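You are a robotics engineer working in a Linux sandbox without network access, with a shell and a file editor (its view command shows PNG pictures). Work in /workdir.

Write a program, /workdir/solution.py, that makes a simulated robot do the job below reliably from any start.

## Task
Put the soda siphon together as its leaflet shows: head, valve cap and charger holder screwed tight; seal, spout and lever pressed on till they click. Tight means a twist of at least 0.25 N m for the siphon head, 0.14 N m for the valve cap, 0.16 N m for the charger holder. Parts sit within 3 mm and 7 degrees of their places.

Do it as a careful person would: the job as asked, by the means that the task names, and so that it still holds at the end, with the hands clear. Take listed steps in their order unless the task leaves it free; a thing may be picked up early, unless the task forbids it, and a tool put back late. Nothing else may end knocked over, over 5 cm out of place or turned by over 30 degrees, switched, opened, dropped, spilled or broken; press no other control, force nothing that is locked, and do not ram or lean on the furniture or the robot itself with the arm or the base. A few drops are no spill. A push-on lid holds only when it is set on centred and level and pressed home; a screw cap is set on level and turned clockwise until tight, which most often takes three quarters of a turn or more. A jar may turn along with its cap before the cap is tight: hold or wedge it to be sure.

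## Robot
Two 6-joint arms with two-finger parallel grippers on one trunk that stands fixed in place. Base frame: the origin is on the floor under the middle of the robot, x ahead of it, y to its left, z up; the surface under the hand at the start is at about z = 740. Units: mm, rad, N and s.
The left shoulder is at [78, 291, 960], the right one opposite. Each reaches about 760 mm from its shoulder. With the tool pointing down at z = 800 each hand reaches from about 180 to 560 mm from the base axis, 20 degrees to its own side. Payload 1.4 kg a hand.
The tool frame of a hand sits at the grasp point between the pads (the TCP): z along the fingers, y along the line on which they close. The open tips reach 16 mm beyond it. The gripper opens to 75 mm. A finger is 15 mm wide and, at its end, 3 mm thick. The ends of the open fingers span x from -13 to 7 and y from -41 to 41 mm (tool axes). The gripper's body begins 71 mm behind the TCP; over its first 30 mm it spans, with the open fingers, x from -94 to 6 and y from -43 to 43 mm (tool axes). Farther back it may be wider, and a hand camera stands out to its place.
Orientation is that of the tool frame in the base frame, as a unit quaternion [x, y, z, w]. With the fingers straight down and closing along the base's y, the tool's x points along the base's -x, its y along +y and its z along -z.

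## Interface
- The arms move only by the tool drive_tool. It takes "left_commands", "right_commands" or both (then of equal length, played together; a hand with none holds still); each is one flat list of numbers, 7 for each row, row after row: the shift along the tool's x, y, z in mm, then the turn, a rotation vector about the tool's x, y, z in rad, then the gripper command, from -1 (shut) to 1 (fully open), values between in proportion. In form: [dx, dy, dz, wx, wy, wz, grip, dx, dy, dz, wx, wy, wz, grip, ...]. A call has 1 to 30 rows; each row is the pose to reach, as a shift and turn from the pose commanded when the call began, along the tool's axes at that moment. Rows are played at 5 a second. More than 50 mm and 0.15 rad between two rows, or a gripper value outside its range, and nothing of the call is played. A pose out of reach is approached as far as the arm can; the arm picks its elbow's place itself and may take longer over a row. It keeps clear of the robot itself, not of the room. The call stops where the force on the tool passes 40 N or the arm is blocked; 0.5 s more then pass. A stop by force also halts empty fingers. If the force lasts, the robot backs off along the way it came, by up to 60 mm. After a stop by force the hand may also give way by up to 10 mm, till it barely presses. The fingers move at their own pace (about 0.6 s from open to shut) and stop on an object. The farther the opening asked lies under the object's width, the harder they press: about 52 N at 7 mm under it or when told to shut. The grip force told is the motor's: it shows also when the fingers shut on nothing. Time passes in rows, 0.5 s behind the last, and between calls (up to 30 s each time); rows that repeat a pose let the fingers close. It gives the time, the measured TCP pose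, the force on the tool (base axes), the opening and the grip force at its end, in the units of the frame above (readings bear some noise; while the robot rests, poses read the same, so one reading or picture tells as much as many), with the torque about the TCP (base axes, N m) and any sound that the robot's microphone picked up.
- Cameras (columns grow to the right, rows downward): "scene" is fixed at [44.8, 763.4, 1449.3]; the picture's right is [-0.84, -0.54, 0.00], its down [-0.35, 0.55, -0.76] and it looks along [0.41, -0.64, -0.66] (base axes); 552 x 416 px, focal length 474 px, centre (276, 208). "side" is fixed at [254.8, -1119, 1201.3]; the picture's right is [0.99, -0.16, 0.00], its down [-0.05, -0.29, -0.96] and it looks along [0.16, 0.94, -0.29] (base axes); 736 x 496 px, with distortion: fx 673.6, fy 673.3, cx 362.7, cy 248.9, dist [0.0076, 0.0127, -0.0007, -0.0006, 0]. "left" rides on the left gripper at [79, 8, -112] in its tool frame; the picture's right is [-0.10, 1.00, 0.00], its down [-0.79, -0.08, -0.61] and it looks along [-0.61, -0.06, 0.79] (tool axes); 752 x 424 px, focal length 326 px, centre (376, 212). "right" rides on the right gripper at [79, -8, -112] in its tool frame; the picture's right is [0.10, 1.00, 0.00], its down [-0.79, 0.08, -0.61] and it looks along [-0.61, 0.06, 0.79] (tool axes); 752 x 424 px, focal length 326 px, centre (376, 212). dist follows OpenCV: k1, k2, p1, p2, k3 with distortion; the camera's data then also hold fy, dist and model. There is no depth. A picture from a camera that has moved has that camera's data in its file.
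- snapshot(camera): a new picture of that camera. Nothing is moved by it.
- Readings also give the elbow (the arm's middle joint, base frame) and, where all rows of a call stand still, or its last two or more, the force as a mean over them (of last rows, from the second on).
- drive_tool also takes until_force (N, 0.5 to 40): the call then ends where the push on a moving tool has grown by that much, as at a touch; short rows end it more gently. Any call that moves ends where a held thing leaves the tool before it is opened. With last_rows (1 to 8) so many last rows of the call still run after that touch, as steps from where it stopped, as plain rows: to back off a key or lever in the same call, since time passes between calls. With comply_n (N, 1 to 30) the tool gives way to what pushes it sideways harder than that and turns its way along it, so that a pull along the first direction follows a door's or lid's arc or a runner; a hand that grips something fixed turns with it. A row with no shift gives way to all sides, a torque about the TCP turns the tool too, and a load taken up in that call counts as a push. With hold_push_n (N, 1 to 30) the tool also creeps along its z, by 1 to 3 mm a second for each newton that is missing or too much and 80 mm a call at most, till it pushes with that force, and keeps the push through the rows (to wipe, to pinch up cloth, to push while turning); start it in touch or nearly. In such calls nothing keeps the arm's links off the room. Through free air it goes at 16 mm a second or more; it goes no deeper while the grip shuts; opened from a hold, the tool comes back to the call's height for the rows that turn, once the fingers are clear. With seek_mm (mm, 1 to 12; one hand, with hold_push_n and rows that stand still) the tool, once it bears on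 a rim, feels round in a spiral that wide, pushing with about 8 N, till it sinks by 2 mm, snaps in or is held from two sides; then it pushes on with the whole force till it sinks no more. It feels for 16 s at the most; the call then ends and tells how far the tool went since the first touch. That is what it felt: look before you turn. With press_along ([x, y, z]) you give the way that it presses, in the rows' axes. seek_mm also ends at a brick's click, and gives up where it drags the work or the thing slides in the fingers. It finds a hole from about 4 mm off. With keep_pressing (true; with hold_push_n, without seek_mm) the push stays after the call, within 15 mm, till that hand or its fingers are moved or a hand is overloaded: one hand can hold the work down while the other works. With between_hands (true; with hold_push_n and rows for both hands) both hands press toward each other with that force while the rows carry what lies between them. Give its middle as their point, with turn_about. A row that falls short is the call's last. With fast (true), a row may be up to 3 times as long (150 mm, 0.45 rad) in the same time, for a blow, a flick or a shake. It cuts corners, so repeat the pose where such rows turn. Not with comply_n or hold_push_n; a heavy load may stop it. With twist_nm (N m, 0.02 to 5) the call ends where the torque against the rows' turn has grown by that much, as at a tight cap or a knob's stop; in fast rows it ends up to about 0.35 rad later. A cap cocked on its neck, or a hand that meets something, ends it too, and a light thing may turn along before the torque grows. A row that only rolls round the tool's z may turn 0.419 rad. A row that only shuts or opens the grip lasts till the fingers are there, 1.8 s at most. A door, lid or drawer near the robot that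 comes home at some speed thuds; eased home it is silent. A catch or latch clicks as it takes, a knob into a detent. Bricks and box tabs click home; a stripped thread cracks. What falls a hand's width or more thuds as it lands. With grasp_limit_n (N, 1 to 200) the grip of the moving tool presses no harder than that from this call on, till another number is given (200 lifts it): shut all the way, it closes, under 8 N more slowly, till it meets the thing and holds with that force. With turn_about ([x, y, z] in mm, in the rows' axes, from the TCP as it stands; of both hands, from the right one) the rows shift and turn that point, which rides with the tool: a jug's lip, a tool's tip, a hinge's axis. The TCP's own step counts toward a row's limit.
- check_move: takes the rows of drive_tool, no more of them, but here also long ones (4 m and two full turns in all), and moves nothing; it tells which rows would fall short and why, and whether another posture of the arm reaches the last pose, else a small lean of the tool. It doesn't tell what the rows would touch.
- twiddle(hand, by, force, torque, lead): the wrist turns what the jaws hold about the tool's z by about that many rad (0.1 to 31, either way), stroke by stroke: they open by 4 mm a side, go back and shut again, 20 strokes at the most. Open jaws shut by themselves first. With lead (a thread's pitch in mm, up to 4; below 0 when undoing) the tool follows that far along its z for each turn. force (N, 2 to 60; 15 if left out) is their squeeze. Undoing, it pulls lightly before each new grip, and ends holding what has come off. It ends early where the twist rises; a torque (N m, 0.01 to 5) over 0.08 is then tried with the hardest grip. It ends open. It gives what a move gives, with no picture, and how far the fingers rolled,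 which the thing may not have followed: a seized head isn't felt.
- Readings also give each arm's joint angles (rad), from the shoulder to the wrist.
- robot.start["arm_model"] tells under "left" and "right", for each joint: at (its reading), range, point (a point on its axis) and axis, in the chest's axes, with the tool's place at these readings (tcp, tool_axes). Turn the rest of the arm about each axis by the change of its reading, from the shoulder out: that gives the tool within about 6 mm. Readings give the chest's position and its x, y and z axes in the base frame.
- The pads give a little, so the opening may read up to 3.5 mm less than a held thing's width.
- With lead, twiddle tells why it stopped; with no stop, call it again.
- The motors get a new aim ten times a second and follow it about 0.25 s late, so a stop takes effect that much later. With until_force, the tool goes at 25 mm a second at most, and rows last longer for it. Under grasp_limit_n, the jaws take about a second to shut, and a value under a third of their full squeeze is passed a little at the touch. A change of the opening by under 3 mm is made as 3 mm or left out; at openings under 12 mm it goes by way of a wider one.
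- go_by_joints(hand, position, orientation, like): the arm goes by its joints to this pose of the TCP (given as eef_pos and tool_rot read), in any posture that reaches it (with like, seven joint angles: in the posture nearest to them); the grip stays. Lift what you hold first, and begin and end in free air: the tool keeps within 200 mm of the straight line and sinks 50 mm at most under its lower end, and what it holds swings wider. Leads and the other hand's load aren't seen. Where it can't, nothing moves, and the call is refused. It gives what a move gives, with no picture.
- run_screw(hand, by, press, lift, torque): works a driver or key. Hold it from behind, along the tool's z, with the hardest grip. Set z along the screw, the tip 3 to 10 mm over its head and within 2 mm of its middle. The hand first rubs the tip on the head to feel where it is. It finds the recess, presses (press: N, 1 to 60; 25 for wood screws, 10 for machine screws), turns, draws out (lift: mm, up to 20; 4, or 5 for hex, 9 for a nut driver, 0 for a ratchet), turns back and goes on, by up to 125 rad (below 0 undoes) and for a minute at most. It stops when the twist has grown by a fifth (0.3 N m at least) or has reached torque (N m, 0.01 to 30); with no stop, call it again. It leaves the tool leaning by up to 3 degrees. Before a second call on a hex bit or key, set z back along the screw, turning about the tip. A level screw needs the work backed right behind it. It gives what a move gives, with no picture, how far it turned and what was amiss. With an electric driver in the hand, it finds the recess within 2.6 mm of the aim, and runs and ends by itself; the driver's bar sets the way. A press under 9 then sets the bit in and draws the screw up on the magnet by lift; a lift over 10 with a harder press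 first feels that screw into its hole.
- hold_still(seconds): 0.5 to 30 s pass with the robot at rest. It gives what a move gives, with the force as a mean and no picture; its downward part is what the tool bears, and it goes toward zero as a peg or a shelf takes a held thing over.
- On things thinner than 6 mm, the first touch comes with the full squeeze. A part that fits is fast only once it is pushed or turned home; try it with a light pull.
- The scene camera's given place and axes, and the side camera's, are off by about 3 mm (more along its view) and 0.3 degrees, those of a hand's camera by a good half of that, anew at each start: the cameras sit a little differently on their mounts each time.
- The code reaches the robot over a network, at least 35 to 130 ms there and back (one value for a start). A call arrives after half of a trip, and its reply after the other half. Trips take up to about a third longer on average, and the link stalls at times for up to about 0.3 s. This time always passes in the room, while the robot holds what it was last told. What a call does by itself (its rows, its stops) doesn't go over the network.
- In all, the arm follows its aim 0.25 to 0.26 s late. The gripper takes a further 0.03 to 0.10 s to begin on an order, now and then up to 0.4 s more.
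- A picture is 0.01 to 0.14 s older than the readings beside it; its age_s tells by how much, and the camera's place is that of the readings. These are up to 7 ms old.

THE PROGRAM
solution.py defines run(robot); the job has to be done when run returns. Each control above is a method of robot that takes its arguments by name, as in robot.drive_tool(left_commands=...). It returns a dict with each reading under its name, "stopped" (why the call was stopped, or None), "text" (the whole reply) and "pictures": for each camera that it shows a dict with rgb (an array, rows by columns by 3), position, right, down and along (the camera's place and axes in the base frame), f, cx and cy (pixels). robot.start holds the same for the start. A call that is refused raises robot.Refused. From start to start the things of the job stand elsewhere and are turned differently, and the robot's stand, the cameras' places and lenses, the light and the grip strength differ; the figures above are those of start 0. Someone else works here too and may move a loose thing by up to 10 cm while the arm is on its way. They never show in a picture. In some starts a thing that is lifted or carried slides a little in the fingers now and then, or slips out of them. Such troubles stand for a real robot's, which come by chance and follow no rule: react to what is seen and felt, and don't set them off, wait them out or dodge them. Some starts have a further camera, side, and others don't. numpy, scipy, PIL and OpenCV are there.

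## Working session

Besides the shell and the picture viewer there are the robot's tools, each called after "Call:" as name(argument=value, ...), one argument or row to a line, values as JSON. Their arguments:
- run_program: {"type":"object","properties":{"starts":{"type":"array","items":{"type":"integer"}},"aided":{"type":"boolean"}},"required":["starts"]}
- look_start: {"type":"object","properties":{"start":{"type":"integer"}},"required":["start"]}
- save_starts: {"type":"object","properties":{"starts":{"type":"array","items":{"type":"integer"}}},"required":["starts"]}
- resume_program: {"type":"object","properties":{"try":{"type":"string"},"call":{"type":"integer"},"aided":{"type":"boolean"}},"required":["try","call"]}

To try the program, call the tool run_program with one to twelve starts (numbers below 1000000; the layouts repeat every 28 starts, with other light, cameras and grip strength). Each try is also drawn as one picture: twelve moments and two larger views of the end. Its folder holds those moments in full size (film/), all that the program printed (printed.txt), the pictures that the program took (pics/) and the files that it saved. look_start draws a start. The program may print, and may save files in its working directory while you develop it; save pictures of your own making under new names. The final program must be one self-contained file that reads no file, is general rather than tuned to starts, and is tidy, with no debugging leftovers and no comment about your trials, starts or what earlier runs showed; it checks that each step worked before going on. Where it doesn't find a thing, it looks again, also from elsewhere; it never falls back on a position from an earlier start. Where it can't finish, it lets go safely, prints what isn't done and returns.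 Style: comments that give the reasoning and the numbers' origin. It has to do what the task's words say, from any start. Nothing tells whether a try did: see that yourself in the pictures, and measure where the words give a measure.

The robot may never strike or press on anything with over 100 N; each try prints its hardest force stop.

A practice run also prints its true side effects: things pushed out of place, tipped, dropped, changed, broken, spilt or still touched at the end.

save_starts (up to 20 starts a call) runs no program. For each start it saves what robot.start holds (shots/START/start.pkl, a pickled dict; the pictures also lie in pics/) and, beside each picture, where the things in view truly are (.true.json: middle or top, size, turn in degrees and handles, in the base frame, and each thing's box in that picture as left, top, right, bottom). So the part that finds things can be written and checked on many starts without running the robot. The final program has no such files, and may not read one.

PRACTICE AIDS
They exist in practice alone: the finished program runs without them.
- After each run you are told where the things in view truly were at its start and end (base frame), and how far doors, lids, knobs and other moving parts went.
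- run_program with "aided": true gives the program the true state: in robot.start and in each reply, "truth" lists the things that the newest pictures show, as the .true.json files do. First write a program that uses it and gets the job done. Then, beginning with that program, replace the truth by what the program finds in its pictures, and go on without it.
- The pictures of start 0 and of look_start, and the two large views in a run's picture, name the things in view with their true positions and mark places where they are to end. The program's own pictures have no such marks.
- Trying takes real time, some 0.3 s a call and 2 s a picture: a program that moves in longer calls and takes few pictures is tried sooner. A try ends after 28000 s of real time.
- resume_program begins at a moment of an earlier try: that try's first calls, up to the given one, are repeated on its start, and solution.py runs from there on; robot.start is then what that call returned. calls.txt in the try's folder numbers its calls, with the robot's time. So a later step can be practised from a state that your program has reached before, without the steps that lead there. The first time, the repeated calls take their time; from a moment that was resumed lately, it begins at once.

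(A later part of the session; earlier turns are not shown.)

View /workdir/view/a.png

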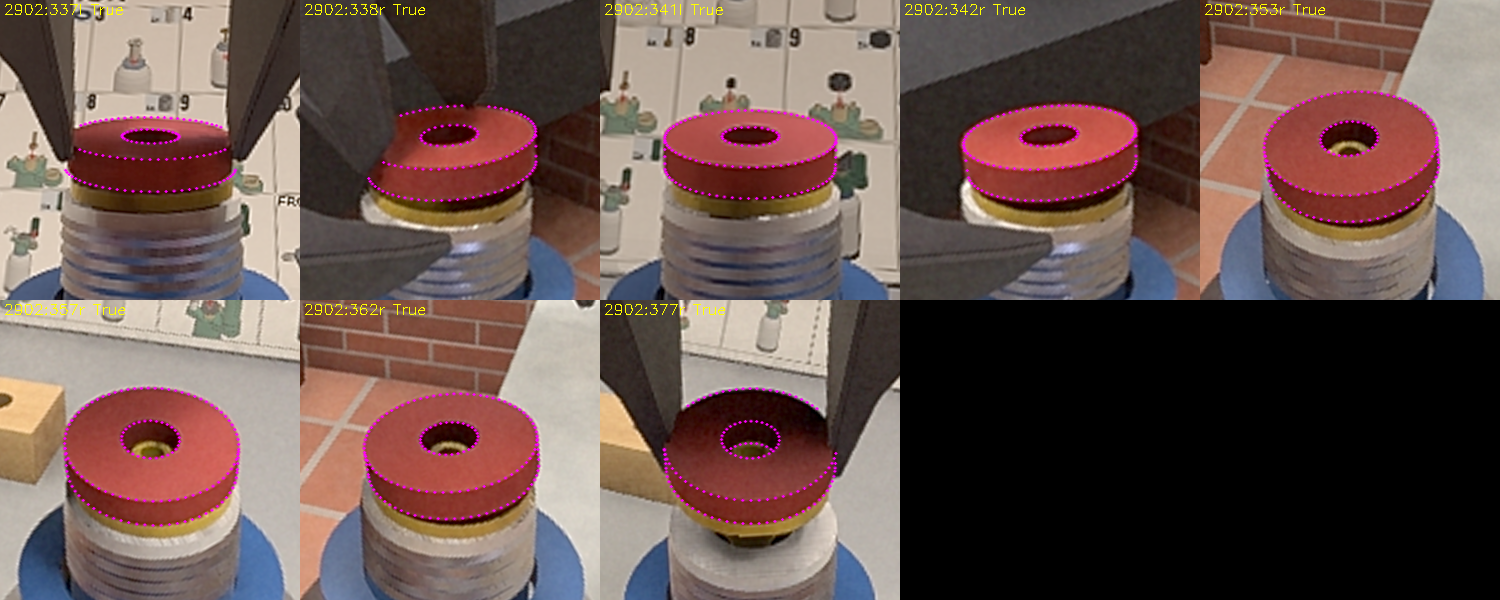

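```bash
cd /workdir; ls; wc -l src/*.py
```

```text
pics
runs
shots
solution.py
src
start0
tools
view
   286 src/a_geometry.py
    88 src/b_parts.py
   149 src/c_arm.py
   134 src/d_belief.py
   221 src/e_pictures.py
   324 src/f_sight.py
   237 src/g_motion.py
   334 src/h_plans.py
   392 src/i_skills.py
   203 src/j_fasten.py
   128 src/k_job.py
    93 src/z_debug.py
  2589 total
```

```bash
cd /workdir; cat src/i_skills.py
```

```text
# ---------------------------------------------------------------------------
# Looking, picking up and setting down
# ---------------------------------------------------------------------------

# These six views of each hand cover the table in reach, and their turns show the wrist's errors.
SURVEY = [(290, 190, 1010, 0, -2), (380, 220, 1030, 0, 14), (470, 220, 1050, 0, 30), (400, 90, 1000, 80, 0),
          (430, 330, 1000, -80, 0), (330, 300, 995, 90, -12)]
SQUEEZE = {"gasket": 10, "seal": 4, "spring": 10}  # N; rubber and the spring would give


class Hands(Planner):
    def __init__(self, robot):
        super().__init__(robot)
        self.held = dict.fromkeys(SIDE)  # the Hold that each hand grips
        self.presumed = set()  # parts that weren't seen on the siphon, but nowhere else either

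    def load(self, hand):
        return next((name for name in self.things() if self.parent[name] == hand), None)

    def look(self, hands, *wanted):
        """Takes pictures and learns from all in them. Tells which things were seen in place and which missed."""
        pictures, seen = [self.snap(hand) for hand in hands], {}
        on_head = [name for name in wanted if self.parent[name] == "head"]
        for name in set(on_head) - SPINS:
            self.find_swing(name, pictures)
        for picture in pictures:
            for name, there in self.see(picture, wanted).items():
                seen[name] = there or seen.get(name, False)
        if "spring" in on_head:
            seen["spring"] = self.find_spring(pictures)
        return seen

    def miss(self, name):
        self.strayed.add(name)
        return Trouble(f"the {name} isn't where it was")

    def park(self, hand):
        goal = aimed(hand, *PARKED)
        if np.linalg.norm(gap(self.pose(hand), goal)[:3]) > 30:
            self.travel(hand, goal)

    def survey(self):
        """Pictures of the whole table. Every survey after the first takes them from a little elsewhere."""
        pictures, aside = [], np.array([40, 60, 15, 25, 5]) * bool(self.support)
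        for hand in SIDE:
            self.park(hand)
        for hand in [hand for hand in SIDE if not self.held[hand]]:
            for view in SURVEY:
                goal = aimed(hand, *(view + aside * self.chance.uniform(-1, 1, 5)))
                q = self.posture(hand, goal)
                if leeway(q) > 0 and Room(self, hand).clearance(goal, q, OPEN, True) > 20:
                    self.travel(hand, goal, OPEN)
                    pictures.append(self.snap(hand))
                    self.see_fingers(pictures[-1])
                    self.see(pictures[-1], [])
            self.park(hand)
        return pictures

    def close_views(self, hand, spot, radius):
        """Goes on to each of two views of a spot that lie at a wide angle."""
        across = []
        self.park(OTHER[hand])
        for _ in range(2):
            if self.view(hand, spot, radius, across):
                yield
                across = [spot - self.pose(hand + " eye")[:3, 3]]

    def free_hand(self, spot):
        hand = "left" if spot[1] > 0 else "right"
        return OTHER[hand] if self.held[hand] else hand

    def inspect(self, name):
        """Seeks a thing in close pictures of where it was thought to be."""
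        self.strayed.add(name)
        spot, pictures = apply(self.pose(name), SHAPES[name].middle), []
        hand, stack = self.free_hand(spot), name in self.parent.values()
        for _ in self.close_views(hand, spot + 40 * stack * UP, SHAPES[name].radius):
            pictures.append(self.snap(hand))
            self.see(pictures[-1], [])
        if pictures and stack:
            self.find_siphon(pictures)
        elif pictures:
            self.find(pictures, [name], spot)

    def seek(self, name):
        """Looks for a thing where it last was, then all over the table. What shows but faintly gets a close look."""
        if name in self.parent:
            self.inspect(name)
        if name in self.strayed and name not in self.parent.values():
            self.find(self.survey(), [name])
            if name not in self.strayed and self.support[name] < 0.6:
                self.inspect(name)
        if name in self.strayed:
            if not self.parent.get(name):
                raise Trouble(f"the {name} is nowhere to be seen")
            self.strayed.remove(name)
            self.presumed.add(name)

    def begin(self):
        """Finds all things on the table."""
        for hand in SIDE:
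            x, y, z = self.read[hand][:3, 3]
            if z < 985 and self.floor > TABLE:
                self.slide(hand, pose((min(x, 400), y, 990), self.read[hand]))
        if self.floor > TABLE:
            pictures = self.survey()
            # The boldest things set the cameras right. The leaflet comes next, as its print may pass for a small part.
            self.find(pictures, list(CUES)[:7])
            if "bottle" in self.strayed:
                raise Trouble("the bottle is nowhere to be seen")
            self.find_leaflet(pictures)
            self.find_table(pictures)
            self.find(pictures)
            self.floor = TABLE
        for name in SEATS:
            if name in self.strayed or self.support[name] < 0.5:
                self.seek(name)
                self.support[name] = 1

    def close_in(self, name, hand, T, opening, stops):
        """Brings a hand to the pose T on a thing, looking anew when it is so many mm from there."""
        anchors = {name} | ({"head"} if self.parent[name] == "head" else set())
        for back in stops:
            self.slide(hand, self.pose(name) @ T @ shift(z=-back))
            self.unsettle(name, 1 + back / 12)
            seen = self.look([hand], *anchors)
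            if {seen[anchor] for anchor in anchors if anchor in seen} == {False}:
                raise self.miss(self.root(name))
            if self.grip[hand] != opening:
                self.fingers(hand, opening)
        goal = self.pose(name) @ T
        self.slide(hand, goal, 8)
        self.settle(hand, goal, within=0.7)

    def squeeze(self, name, hand, width, force):
        self.fingers(hand, 0, grasp_limit_n=force)
        if not self.grips(hand, width):
            raise self.miss(self.root(name))

    def grips(self, hand, width):
        """Whether the fingers have stopped on something so wide. The pads give by up to 3.5 mm."""
        return max(width - 5, 0.6) < self.opening[hand] < width + 3

    def pick(self, name, grasp):
        hand, lift = grasp.hand, 25
        if self.parent[name]:
            lift = max(SEATS[name].entry + HOVER - self.height(name), 5)
        self.park(OTHER[hand])
        self.presumed.discard(name)
        near = self.pose(name) @ grasp.T @ shift(z=-BACK)
        roomy = Room(self, hand).clearance(near, self.posture(hand, near), OPEN) > 8
        self.travel(hand, near, OPEN if roomy else grasp.opening)
        self.close_in(name, hand, grasp.T, grasp.opening, (BACK, 18))
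        self.squeeze(name, hand, grasp.hold.width, SQUEEZE.get(name, 200))
        # The pads centre the part between them and set its sides along them.
        pads = pose(apply(self.pose(name), grasp.hold.frame[:3, 3]), self.pose(hand))
        off = apply(inv(self.pose(hand)), pads[:3, 3])[1]
        self.hang(name, hand, pose(-off * pads[:3, 1]) @ self.pose(name), pads, (1, 0, 1, 1, 1, 1),
                  sigmas((0.5, 0.2, 0.5), (0.5, 1.5, 0.5)))
        self.held[hand] = grasp.hold
        goal = shift(z=lift) @ self.pose(hand)
        self.slide(hand, goal, 8)
        self.settle(hand, goal, within=6)  # a load makes the wrist sag
        self.look([hand], name)

    def aim(self, kind, name, T):
        """The pose, spun as suits the arm, in which to leave a held part at a station; None if there is none."""
        hand, grasp = self.parent[name], inv(self.local[name])
        family = Family(self.held[hand], 0, spins(10 if name in SPINS else 360) @ grasp)
        _, best = kind(self, {hand: Room(self, hand, OTHER[hand])}, name, T, [family], 0.2).best(hand, 0)
        return None if best is None else T @ best @ inv(grasp)

    def let_go(self, name, parent, T, spread, play):
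        hand = self.parent[name]
        self.fingers(hand, self.held[hand].width + 2 * play)
        self.add(name, parent, inv(self.pose(parent)) @ T, spread)
        self.held[hand] = None

    def set_down(self, name, T=None):
        """Puts a held thing on the table: at a pose if that can be done, else wherever it can."""
        # Where the fingers reach below it, it has to be let go a little above the table.
        anywhere = (shift(z=lift) @ resting(name, tilt, *spot, degrees) for lift in (0, 3, 8, 18)
                    for spot in itertools.islice(self.free_spots(name), 5)
                    for tilt in RESTS[name] for degrees in range(0, 360, 360 if name in SPINS and tilt % 180 == 0 else 30))
        aims = (self.aim(OnTable, name, T) for T in itertools.chain([] if T is None else [T], anywhere))
        hand, T = self.parent[name], next((T for T in aims if T is not None), None)
        if T is None:
            raise Trouble(f"the {name} can't be set down")
        self.park(OTHER[hand])
        self.travel(hand, shift(z=25) @ T @ inv(self.local[name]))
        self.unsettle(name)
        self.look([hand], name)
        self.slide(hand, shift(z=4) @ T @ inv(self.local[name]), 8)
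        self.step(hand, (lowest(name, T) - 1 - lowest(name, self.pose(name))) * UP, 1.5)
        off = gap(T, self.pose(name))[:3]
        if np.linalg.norm(off) > 15 or lowest(name, self.pose(name)) > lowest(name, T) + 7:
            self.vacant &= np.linalg.norm(PLACES - T[:2, 3], axis=2) > 30
            self.step(hand, 30 * UP)
            raise Trouble(f"the {name} doesn't come down on the table")
        T = shift(*off[:2], TABLE - lowest(name, T)) @ T
        self.let_go(name, None, T, resting_spread(name, T, 4, 4), PLAY)
        self.withdraw(hand, BACK)
        self.loosen(hand, sigmas(2, 0.3))
        if not self.look([hand], name).get(name):
            self.seek(name)

    def hemmed(self, spot):
        """How many of the parts round a spot no hand could take, each in its turn, if the bottle stood there."""
        start, names, count = self.local["bottle"], list(SEATS), 0
        self.local["bottle"] = shift(*spot, TABLE)
        for k, name in enumerate(names):
            if math.dist(self.pose(name)[:2, 3], spot) < 250:
                count += OnTable(self, self.rooms(*names[:k]), name, self.pose(name), families(name)).least() > 7
        self.local["bottle"] = start
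        return count

    def move_bottle(self):
        """Stands the bottle where both arms can work on it, and it is in the way of as little as may be."""
        if self.parent["bottle"]:
            return self.set_down("bottle")
        rooms, kinds = self.rooms(), families("bottle")
        here = OnTable(self, rooms, "bottle", self.pose("bottle"), kinds)
        for spot in sorted(itertools.islice(self.free_spots("bottle"), 4), key=self.hemmed):
            if np.linalg.norm(spot - here.T[:2, 3]) < 25:
                return
            there = OnTable(self, rooms, "bottle", shift(*spot, TABLE), kinds)
            if grasp := transfer(here, there):
                self.pick("bottle", grasp)
                return self.set_down("bottle", there.T)

    def fetch(self, name):
        """Takes a part in hand so that it can be fitted, by way of the table if need be."""
        for good in (6, 12, 99):
            grasp, stop = self.plan(name, 1, good)
            if grasp is None:
                grasp, stop = self.plan(name, 0.45, good)
            if grasp is None:
                self.strayed.add(name)  # it may not lie quite as it seemed to
                raise Trouble(f"there is no way to take the {name}")
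            self.pick(name, grasp)
            if stop is None:
                return
            self.set_down(name, stop.T)
        raise Trouble(f"the {name} doesn't come to lie as it should")


# ---------------------------------------------------------------------------
# Fitting the parts
# ---------------------------------------------------------------------------

class Fitter(Hands):
    def __init__(self, robot):
        super().__init__(robot)
        self.seated, self.done = set(), []  # parts that are on their seats, and those that need nothing more

    def tool_for(self, name, height, aside=(0, 0, 0), spun=None):
        """The tool's pose that has the held part above its seat."""
        seat = self.seat(name)
        if name in SPINS:
            seat = seat @ turn("z", heading((inv(seat) @ (self.pose(name) if spun is None else spun))[:3, 0]))
        return pose(aside) @ seat @ shift(z=height) @ inv(self.local[name])

    def watch(self, hand, spot, drop, anew=False):
        """Brings the other hand's camera to see a spot from the side, leaving this hand room to go down."""
        other = OTHER[hand]
        lines = [spot - self.pose(each + " eye")[:3, 3] for each in [hand] + [other, other] * anew]
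        self.view(other, spot, 12, lines, drop)

    def carry(self, name):
        """Takes a held part to just above its entry, with the other hand watching."""
        hand, entry, T = self.parent[name], SEATS[name].entry, self.aim(OnSeat, name, self.seat(name))
        if T is None:
            self.set_down(name)
            raise Trouble(f"the {name} can't be fitted as it was held")
        self.park(OTHER[hand])
        self.travel(hand, self.tool_for(name, entry + HOVER + 3, spun=T))
        self.watch(hand, apply(T, (0, 0, entry + 3)), self.height(name))

    def sight(self, name, doubt):
        """Looks with both cameras at a held part and its seat, which may both have moved; tells whether the part shows."""
        hand, base = self.parent[name], SEATS[name].parent
        pictures = [self.snap(hand), self.snap(OTHER[hand])]
        for share in (doubt, 3, 6):
            self.unsettle(name, share)
            self.unsettle(base, share / 2)
            seen = [self.see(picture, (name, base)) for picture in pictures]
            part, seat = ({each.get(thing) for each in seen} - {None} for thing in (name, base))
            if False not in part and seat != {False}:
                break
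        if seat == {False}:
            raise self.miss("bottle")
        if part == {False} or angle(self.pose(name)[:3, 2], UP) > 12:
            raise Trouble(f"the {name} has turned in the fingers")
        return True in part

    def lower(self, name, goal, aside):
        """Lowers a held part towards a height above its seat; tells whether it got there.

        The arm is a spring of 1 to 3 N/mm, so a part that is caught shows as a lag behind the command, as a force,
        or by being pushed aside. Short steps keep all that small: 2 N sideways would tip the bottle.
        """
        hand, entry, lag, forces = self.parent[name], SEATS[name].entry, -1.0, []  # friction takes up the first mm
        while (now := self.height(name)) > goal + 0.6:
            way = (gap(self.pose(name), self.seat(name))[:3] + aside)[:2]
            if np.linalg.norm(way) > 2.5 and len(forces) > 1 and now < entry + 1:
                return False
            down = 1.5 if now > entry - 4 or now < goal + 3 or lag > 1 else 8 if goal + 16 < now < entry - 16 else 2.5
            reply = self.step(hand, (*np.clip(0.45 * way, -1, 1) * (lag < 1), -down), max(down / 3, 1.6))
            lag = max(0.8 * lag + down - (now - self.height(name)), 0)
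            forces.append(reply[hand + "_ft_force"][2])
            if lag > 2.3 or (len(forces) > 2 and forces[-1] > np.median(forces[:-1]) + 4):
                return False
        return True

    def insert(self, name):
        """Pecks at a seat till the part goes in as far as the fingers allow.

        The closest fits have 0.4 mm of play, and both the pictures and each move are off by about as much. So a
        part that is caught is lifted and tried again close by, in a widening pattern and with other views of it.
        """
        hand, seat = self.parent[name], SEATS[name]
        level, shows = seat.entry, self.sight(name, 1.5)
        self.slide(hand, self.tool_for(name, level + HOVER), 6)
        for peck in range(16):
            if peck % 4 == 3 or not shows:
                self.slide(hand, self.tool_for(name, seat.entry + HOVER), 6)
                self.watch(hand, apply(self.seat(name), (0, 0, seat.entry + 3)), self.height(name), True)
                level = seat.entry
            aside = 0.28 * math.sqrt(peck) * turn("z", 137.5 * peck)[:3, 0]
            self.slide(hand, self.tool_for(name, level + 4.5, aside), 4)
            shows = self.sight(name, 0.6 if peck else 0.3)
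            if not shows and level == seat.entry:
                continue
            self.slide(hand, self.tool_for(name, level + 4, aside), 4)
            goal = release_height(name, inv(self.local[name]), self.held[hand].width)
            enough = min(goal + 2, (seat.rim if seat.rim > 0 else seat.entry) - 1)
            if self.lower(name, goal, aside) or self.height(name) < enough:
                # A light part may have been pushed up between the pads instead.
                self.sight(name, 1)
                if self.height(name) < enough and np.linalg.norm(gap(self.pose(name), self.seat(name))[:2]) < 2.7:
                    return
            self.step(hand, 4 * UP, 2)
            level, shows = min(self.height(name) + 8, seat.entry), True
        raise Trouble(f"the {name} doesn't go in")

    def proud(self, name):
        """How far above its seat a part stands that has been set on but not yet fastened."""
        return 0 if name in CLICKS and self.clicked else SEATS[name].loose

    def release(self, name):
        """Lets a part go in its seat, and checks that it stays there."""
        hand = self.parent[name]
        T = self.tool_for(name, self.proud(name)) @ self.local[name]
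        # A spout or lever droops by 6 degrees on its pin, and may swing on it.
        spread = sigmas((0.7, 0.7, 2), (1.5, 1.5, 3) if name in SPINS else (2, 5, 0))
        wide = min(self.held[hand].width + 2 * PLAY, OPEN)
        roomy = Room(self, hand).clearance(self.pose(hand), self.q[hand], wide) > 4
        self.let_go(name, SEATS[name].parent, T, np.diag(spread ** 2), PLAY if roomy else 3)
        self.withdraw(hand, 35)
        self.check(name, [hand, OTHER[hand]])

    def sits(self, name, hands):
        """Whether a part is seen to be set on as it should, or is hidden in its seat."""
        def looks():
            if hands:
                yield hands
                self.loosen(name, sigmas((1.5, 1.5, 5), 5))
                yield hands
            spot = apply(self.seat(name), (0, 0, SEATS[name].entry))
            hand = self.free_hand(spot)
            for _ in self.close_views(hand, spot, 15):
                yield [hand]

        seen = None
        for cameras in looks():
            seen = self.look(cameras, name, SEATS[name].parent).get(name)
            off = inv(self.seat(name)) @ self.pose(name)
            # A part on its way home is no worse off than one that has just been set on.
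            if ((seen is not False or name in self.presumed) and np.abs(off[:2, 3]).max() < 2.7
                    and -2.7 < off[2, 3] < self.proud(name) + 2.7 and angle(off[:3, 2], UP) < (5 if name in SPINS else 12)):
                self.seated.add(name)
                return True
        self.seated.discard(name)
        if not seen:
            self.strayed.add(name)
        return False

    def check(self, name, hands):
        if not self.sits(name, hands):
            raise Trouble(f"the {name} doesn't sit as it should")
```

```bash
cd /workdir; cat src/j_fasten.py src/k_job.py
```

```text
# ---------------------------------------------------------------------------
# Screwing and pressing
# ---------------------------------------------------------------------------

# Where each screwed part is gripped, and the twist (N m) that the task asks for.
THREADS = {"head": (Hold(shift(z=53), 22.4), 0.25), "cap": (Hold(shift(z=11), 32), 0.14),
           "holder": (Hold(shift(z=62), 29.6), 0.16)}
# Where each part that clicks is pressed. Spout and lever are gripped, since they lock at whatever bearing they have
# when they click. The seal ends flush with its ring, so the fingertips, 10 mm apart, just bear on it.
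CLICKS = {"spout": Hold(shift(z=13), 15.4, False), "seal": Hold(shift(z=9.7), 10), "lever": Hold(shift(z=39), 15.8, False)}


def from_above(middle, degrees, lean, depth):
    """Tool poses that lean about the pads' line, with the fingertips so deep beyond a point."""
    return pose(middle) @ np.array([turn("z", a) for a in degrees]) @ turn("y", -lean) @ DOWN @ shift(-1, 0, depth - 16)


class Fastener(Fitter):
    def downward(self, hand, force):
        """A push from the fingertips that ends well within the bottle's foot, and so can't tip it."""
        way = self.pose("bottle")[:3, 3] - apply(self.pose(hand), (0, 0, 12))
        return force * unit(way * (0.7, 0.7, 1))

    def stroke(self, name, degrees=None):
        """The cost, hand, first tool pose on the seat, and sweep of the best stroke that turns a screwed part.

        With degrees, it is the whole siphon that is to turn so far, with this part for a handle.
        """
        hold, options = THREADS[name][0], []
        middle = apply(self.seat(name) @ shift(z=self.height(name) if name in self.seated else 0), hold.frame[:3, 3])
        axis = self.pose("bottle")[:3, 3] if degrees else middle
        sweeps = np.arange(0, min(degrees or 150, 150) + 10, 10)
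        turns = pose(axis) @ np.array([turn("z", -a) for a in sweeps]) @ pose(-axis)
        for hand, room in self.rooms(name).items():
            for lean in (10, 15, 20, 25, 35):
                firsts = from_above(middle, range(0, 360, 10), lean, 8)
                poses = turns[:, None] @ firsts
                postures = self.posture(hand, np.array([poses, shift(z=-10) @ poses, poses @ shift(z=-20)]))
                free = leeway(postures).min(axis=0) > 0.08
                clear = [within and room.clearance(T, q, hold.width + 2 * PLAY) > 3
                         for T, q, within in zip(firsts, postures[0, 0], free[0])]
                free &= [np.roll(clear, 0 if degrees else k) for k in range(len(sweeps))]
                sweep = 10 * free.cumprod(axis=0).sum(axis=0) - 10
                if sweep.max() >= min(40, sweeps[-1]):
                    first = np.flatnonzero(sweep == sweep.max())
                    options.append(((sweeps[-1] - sweep.max()) / 30 + lean / 15, hand,
                                    inv(self.seat(name)) @ firsts[first[len(first) // 2]], sweep.max()))
        return min(options, key=lambda option: option[0], default=(np.inf, None, None, 0))

    def reach(self, name, hand, T, opening):
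        """Takes a hand to 20 mm short of a pose on the siphon."""
        if hand is None:
            raise Trouble(f"no hand can get at the {name}")
        self.park(OTHER[hand])
        self.travel(hand, (self.seat if name in SPINS else self.pose)(name) @ T @ shift(z=-20), opening)

    def turn_siphon(self, degrees):
        """Turns the siphon clockwise on the table by its topmost screwed part, which can't come loose that way."""
        name = [name for name in THREADS if name in self.done][-1]
        width = THREADS[name][0].width
        while degrees > 7:
            _, hand, T, sweep = self.stroke(name, degrees)
            self.reach(name, hand, T, width + 2 * PLAY)
            self.close_in(name, hand, inv(self.pose(name)) @ self.seat(name) @ T, width + 2 * PLAY, (20,))
            self.squeeze(name, hand, width, 200)
            before = self.pose("head")
            turned = self.spin(hand, self.pose("bottle")[:3, 3], min(sweep, degrees))
            self.local["bottle"] = self.local["bottle"] @ turn("z", -turned)
            self.fingers(hand, width + 2 * PLAY)
            self.withdraw(hand, 25)
            self.loosen("bottle", sigmas((3, 3, 0), (0, 0, 5)))
            seen = self.look([hand], name, "head")
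            if not (seen.get(name) or seen.get("head")):
                raise self.miss("bottle")
            degrees -= max((-heading((inv(before) @ self.pose("head"))[:3, 0]) + 20) % 360 - 20, 5)

    def screw(self, name):
        """Screws a part down, stroke by stroke. All three threads take three turns."""
        (hold, torque), seat = THREADS[name], SEATS[name]
        _, hand, T, sweep = self.stroke(name)
        self.reach(name, hand, T, hold.width + 2 * PLAY)
        first, total = (self.seat(name) @ T)[:3, :3], 0
        while total < 1500:
            middle = apply(self.pose(name), hold.frame[:3, 3])
            grasp = inv(self.pose(name)) @ pose(middle, first) @ shift(-1, 0, 8 - 16)
            self.close_in(name, hand, grasp, hold.width + 2 * PLAY, (0,) if total else (20, 0))
            self.squeeze(name, hand, hold.width, 200)
            # Pressed on the table, the bottle stands a twist of 0.025 N m for each newton.
            self.bear(hand, self.downward(hand, 12))
            middle = apply(self.pose(name), hold.frame[:3, 3])
            turned, tight = self.spin(hand, middle, sweep, twist_nm=0.15), False
            if self.last["stopped"]:
                more, tight = self.tighten(hand, middle, torque)
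                turned += more
            self.bear(hand, np.zeros(3))
            self.fingers(hand, hold.width + 2 * PLAY)
            sunk = min(seat.loose * turned / 1080, self.height(name))
            self.local[name] = self.local[name] @ shift(z=-sunk) @ turn("z", -turned)
            self.loosen(name, sigmas((0, 0, 0.3), (0, 0, 5)))
            self.unsettle(name, 3 if tight else 2)
            if tight:
                self.withdraw(hand, 25)
            self.look([hand], name, "head")
            if tight and self.height(name) < seat.loose / 2:
                return
            if tight:
                raise Trouble(f"the {name} jams before it is home")
            self.spin(hand, middle, -turned)
            total += max(turned, 30)
        self.seated.discard(name)
        raise Trouble(f"the thread of the {name} doesn't take")

    def tighten(self, hand, middle, torque):
        """Twists in small steps up to twice the torque. Tells how far that went and whether the torque was reached.

        The joints' friction puts up to 0.15 N m into the reading, and the bottle turns along before it can do harm.
        """
        self.bear(hand, self.downward(hand, 7 + 55 * torque))
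        turned, most = 0, 0
        for _ in range(8):
            turned += self.spin(hand, middle, 2)
            most = max(most, self.last[hand + "_ft_torque"][2])
            if most > 2 * torque + 0.1:
                break
        turned += self.spin(hand, middle, -2)
        return turned, most > torque + 0.15

    def pressing(self, name):
        """The cost, hand and tool pose on the seat that suit pressing a part home."""
        hold, options = CLICKS[name], []
        middle = apply(self.seat(name), hold.frame[:3, 3])
        bearings = np.arange(0, 360, 15 if hold.round else 180) + heading(self.seat(name)[:3, 0])
        poses = np.concatenate([from_above(middle, bearings, lean, 0) for lean in range(-15, 36, 5)])
        poses = poses @ (shift(x=-0.3) if hold.round else shift(z=7))
        line = unit((self.pose("bottle")[:3, 3] - middle) * (0.7, 0.7, 1))
        # A part that has swung on its pin is gripped as it stands, and turned back.
        swung = self.pose(name) @ inv(self.seat(name)) if name in self.seated and not hold.round else pose()
        above, met = shift(z=4) @ poses, shift(z=4) @ swung @ poses
        ways = np.array([above, met, met @ shift(z=-20), above @ shift(z=-20), shift(z=-15) @ poses])
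        for hand, room in self.rooms(name).items():
            postures = self.posture(hand, ways)
            # The wrist is soft, so it had best lie on the line of the push.
            wrists = poses[:, :3] @ np.r_[-WRIST_TO_TCP, 1] - middle
            costs = strain(postures, 0.1).max(axis=0) + np.linalg.norm(np.cross(wrists, line), axis=1) / 25
            opening = hold.width + (0 if hold.round else 2 * PLAY)
            cost, index = cheapest(costs + self.whim(len(costs)), lambda k: crowding(min(
                room.clearance(T, q, opening) for T, q in zip(ways[:3, k], postures[:3, k]))), 20)
            if index is not None:
                options.append((cost, hand, inv(self.seat(name)) @ poses[index]))
        return min(options, key=lambda option: option[0], default=(np.inf, None, None))

    def press(self, name):
        hold, (_, hand, T) = CLICKS[name], self.pressing(name)
        opening = hold.width + (0 if hold.round else 2 * PLAY)
        self.reach(name, hand, T, opening)
        self.watch(hand, apply(self.pose(name), hold.frame[:3, 3]), 25)
        self.unsettle(name, 2)
        self.look([hand, OTHER[hand]], name, "head")
        if hold.round:
            above = shift(z=self.height(name) + 3)
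            self.close_in(name, hand, inv(self.pose(name)) @ self.seat(name) @ above @ T, opening, (4,))
            self.step(hand, -3 * UP, 1)
        else:
            self.close_in(name, hand, T, opening, (8,))
            self.squeeze(name, hand, hold.width, 200)
            self.straighten(name, hand)
        self.push(hand)
        self.fingers(hand, opening)
        self.withdraw(hand, 25)
        if self.clicked:
            self.local[name] = self.local[name] @ shift(z=-self.height(name))
        self.loosen(name, sigmas((0.2, 0.2, 1.5), 2))
        self.unsettle(name, 2)
        if not self.clicked:
            self.check(name, [hand, OTHER[hand]])
            raise Trouble(f"the {name} doesn't click")
        self.look([hand, OTHER[hand]], name, "head")

    def straighten(self, name, hand):
        """Sets a gripped part upright on its pin and turns it to its bearing."""
        for _ in range(5):
            self.loosen(name, sigmas(0.2, 2))
            self.unsettle(name, 0.5)
            seen = self.look([hand, OTHER[hand]], name, "head").get(name)
            off = gap(self.pose(name), self.seat(name)) * (0, 0, 0, 1, 1, 1)
            if seen and np.abs(off / sigmas(1, (3, 3, 1.5))).max() < 1:
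                return
            straight = nudge(self.pose(name), off)
            self.slide(hand, straight @ inv(self.pose(name)) @ self.pose(hand), 4)
            self.local[name] = inv(self.pose("head")) @ straight
        raise Trouble(f"the {name} doesn't come to point the right way")

    def push(self, hand):
        """Pushes ever harder till something clicks, staying under the robot's force stop at 40 N."""
        start, way = apply(self.pose(hand), (0, 0, 16)), self.downward(hand, 1)
        for force in range(6, 60, 3):
            reply = self.bear(hand, force * way)
            slid = np.linalg.norm((apply(self.pose(hand), (0, 0, 16)) - start)[:2]) > 12
            if self.clicked or slid or reply["stopped"] or np.linalg.norm(reply[hand + "_ft_force"]) > 37:
                break
        self.bear(hand, np.zeros(3))


# ---------------------------------------------------------------------------
# The job
# ---------------------------------------------------------------------------

TRIES = 10  # for each step


class Job(Fastener):
    def effort(self, name):
        """The cost of what is still to do with a part, as the siphon now stands."""
        cost = self.stroke(name)[0] if name in THREADS else self.pressing(name)[0] if name in CLICKS else 0
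        if name in self.seated:
            return cost
        rooms, kinds = self.rooms(name), families(name)
        here, seat = OnTable(self, rooms, name, self.pose(name), kinds), OnSeat(self, rooms, name, self.seat(name), kinds)
        # A grasp that can't be had where the part lies can be had after setting it down elsewhere,
        # and what can't be fastened as it stands may yet be after another turn.
        return seat.least(np.minimum(here.rough, np.minimum.reduceat(here.bias(), here.starts[:-1]) + 4)) + min(cost, 12)

    def orient(self, name):
        """Turns the siphon so that a seat off its axis lies well for the hands."""
        if not SEATS[name].T[:2, 3].any():
            return
        start, turns = self.local["bottle"], np.arange(0, 360, 30)

        def turned(index, reckon):
            self.local["bottle"] = start @ turn("z", -turns[index])
            return reckon(name)

        costs = (turns > 0) * 2 + turns / 180 + [turned(index, self.effort) for index in range(len(turns))]
        _, index = cheapest(costs, lambda index: 0 if name in self.seated or turned(index, self.plan)[0] else 50, 6)
        self.local["bottle"] = start
        if index:
            self.turn_siphon(turns[index])

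    def mount(self, name):
        if self.parent[name] == SEATS[name].parent and name not in self.seated:
            self.sits(name, [])
        if self.parent[name] in SIDE and self.setbacks % 3 == 2:
            self.set_down(name)  # a new grasp may do better
        if name not in self.seated:
            if self.parent[name] not in SIDE:
                self.orient(name)
                self.fetch(name)
            self.carry(name)
            self.insert(name)
            self.release(name)
        if name in THREADS or (name in CLICKS and not self.clicked):
            if self.effort(name) > 8:
                self.orient(name)
            (self.screw if name in THREADS else self.press)(name)
        self.done.append(name)

    def back_off(self):
        """Ends any push, and takes the hands out of the work."""
        for hand in SIDE:
            if self.force[hand].any():
                self.bear(hand, np.zeros(3))
        # An empty hand that is in the clear goes first, as it may be in the other's way.
        clearances = {hand: Room(self, hand, OTHER[hand]).clearance_at(self.q[hand]) for hand in SIDE}
        for hand in sorted(SIDE, key=lambda hand: (bool(self.load(hand)), -clearances[hand])):
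            name = self.load(hand)
            if name:
                self.fingers(hand, 0)
                if not self.grips(hand, self.held[hand].width):
                    T = resting(name, RESTS[name][0], *self.pose(name)[:2, 3], 0)
                    self.add(name, None, T, resting_spread(name, T, 5, 5))
                    self.strayed.add(name)
                    self.held[hand] = name = None
            if name in SEATS and np.linalg.norm(gap(self.pose(name), self.seat(name))[:2]) < 15:
                self.slide(hand, shift(z=max(SEATS[name].entry + HOVER - self.height(name), 0)) @ self.pose(hand), 6)
            elif not name and clearances[hand] < 15:
                self.fingers(hand, self.opening[hand] + PLAY)
                self.withdraw(hand, BACK)
            elif not name:
                self.park(hand)

    def recover(self):
        """Finds again what has strayed. Setbacks that go on may come from the siphon having been moved."""
        if self.setbacks % 3 == 0 and "bottle" in self.parent.values():
            self.strayed.add("bottle")
        for name in self.things():
            if name in self.strayed:
                self.seek(name)

    def attempt(self, step, *args):
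        """Does a step, starting over from where things stand after each setback."""
        for self.setbacks in range(TRIES):
            try:
                if self.setbacks:
                    self.back_off()
                    if step != self.finish:
                        self.recover()
                return step(*args)
            except (Trouble, self.robot.Refused) as trouble:
                print(f"Setback: {trouble}.")
        raise Trouble("too many setbacks")

    def finish(self):
        """Leaves both hands empty and clear of everything."""
        self.back_off()
        for hand in SIDE:
            if name := self.load(hand):
                self.set_down(name)
        for hand in SIDE:
            self.park(hand)

    def work(self):
        self.attempt(self.begin)
        self.attempt(self.move_bottle)
        for name in SEATS:
            self.clicked = False
            self.attempt(self.mount, name)


def run(robot):
    job = Job(robot)
    try:
        job.work()
        print("The siphon is put together.")
    except Trouble:
        print("Not done:", ", ".join(name for name in SEATS if name not in job.done))
    try:
        job.attempt(job.finish)
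    except Trouble:
        print("Not done: taking the hands clear.")
```

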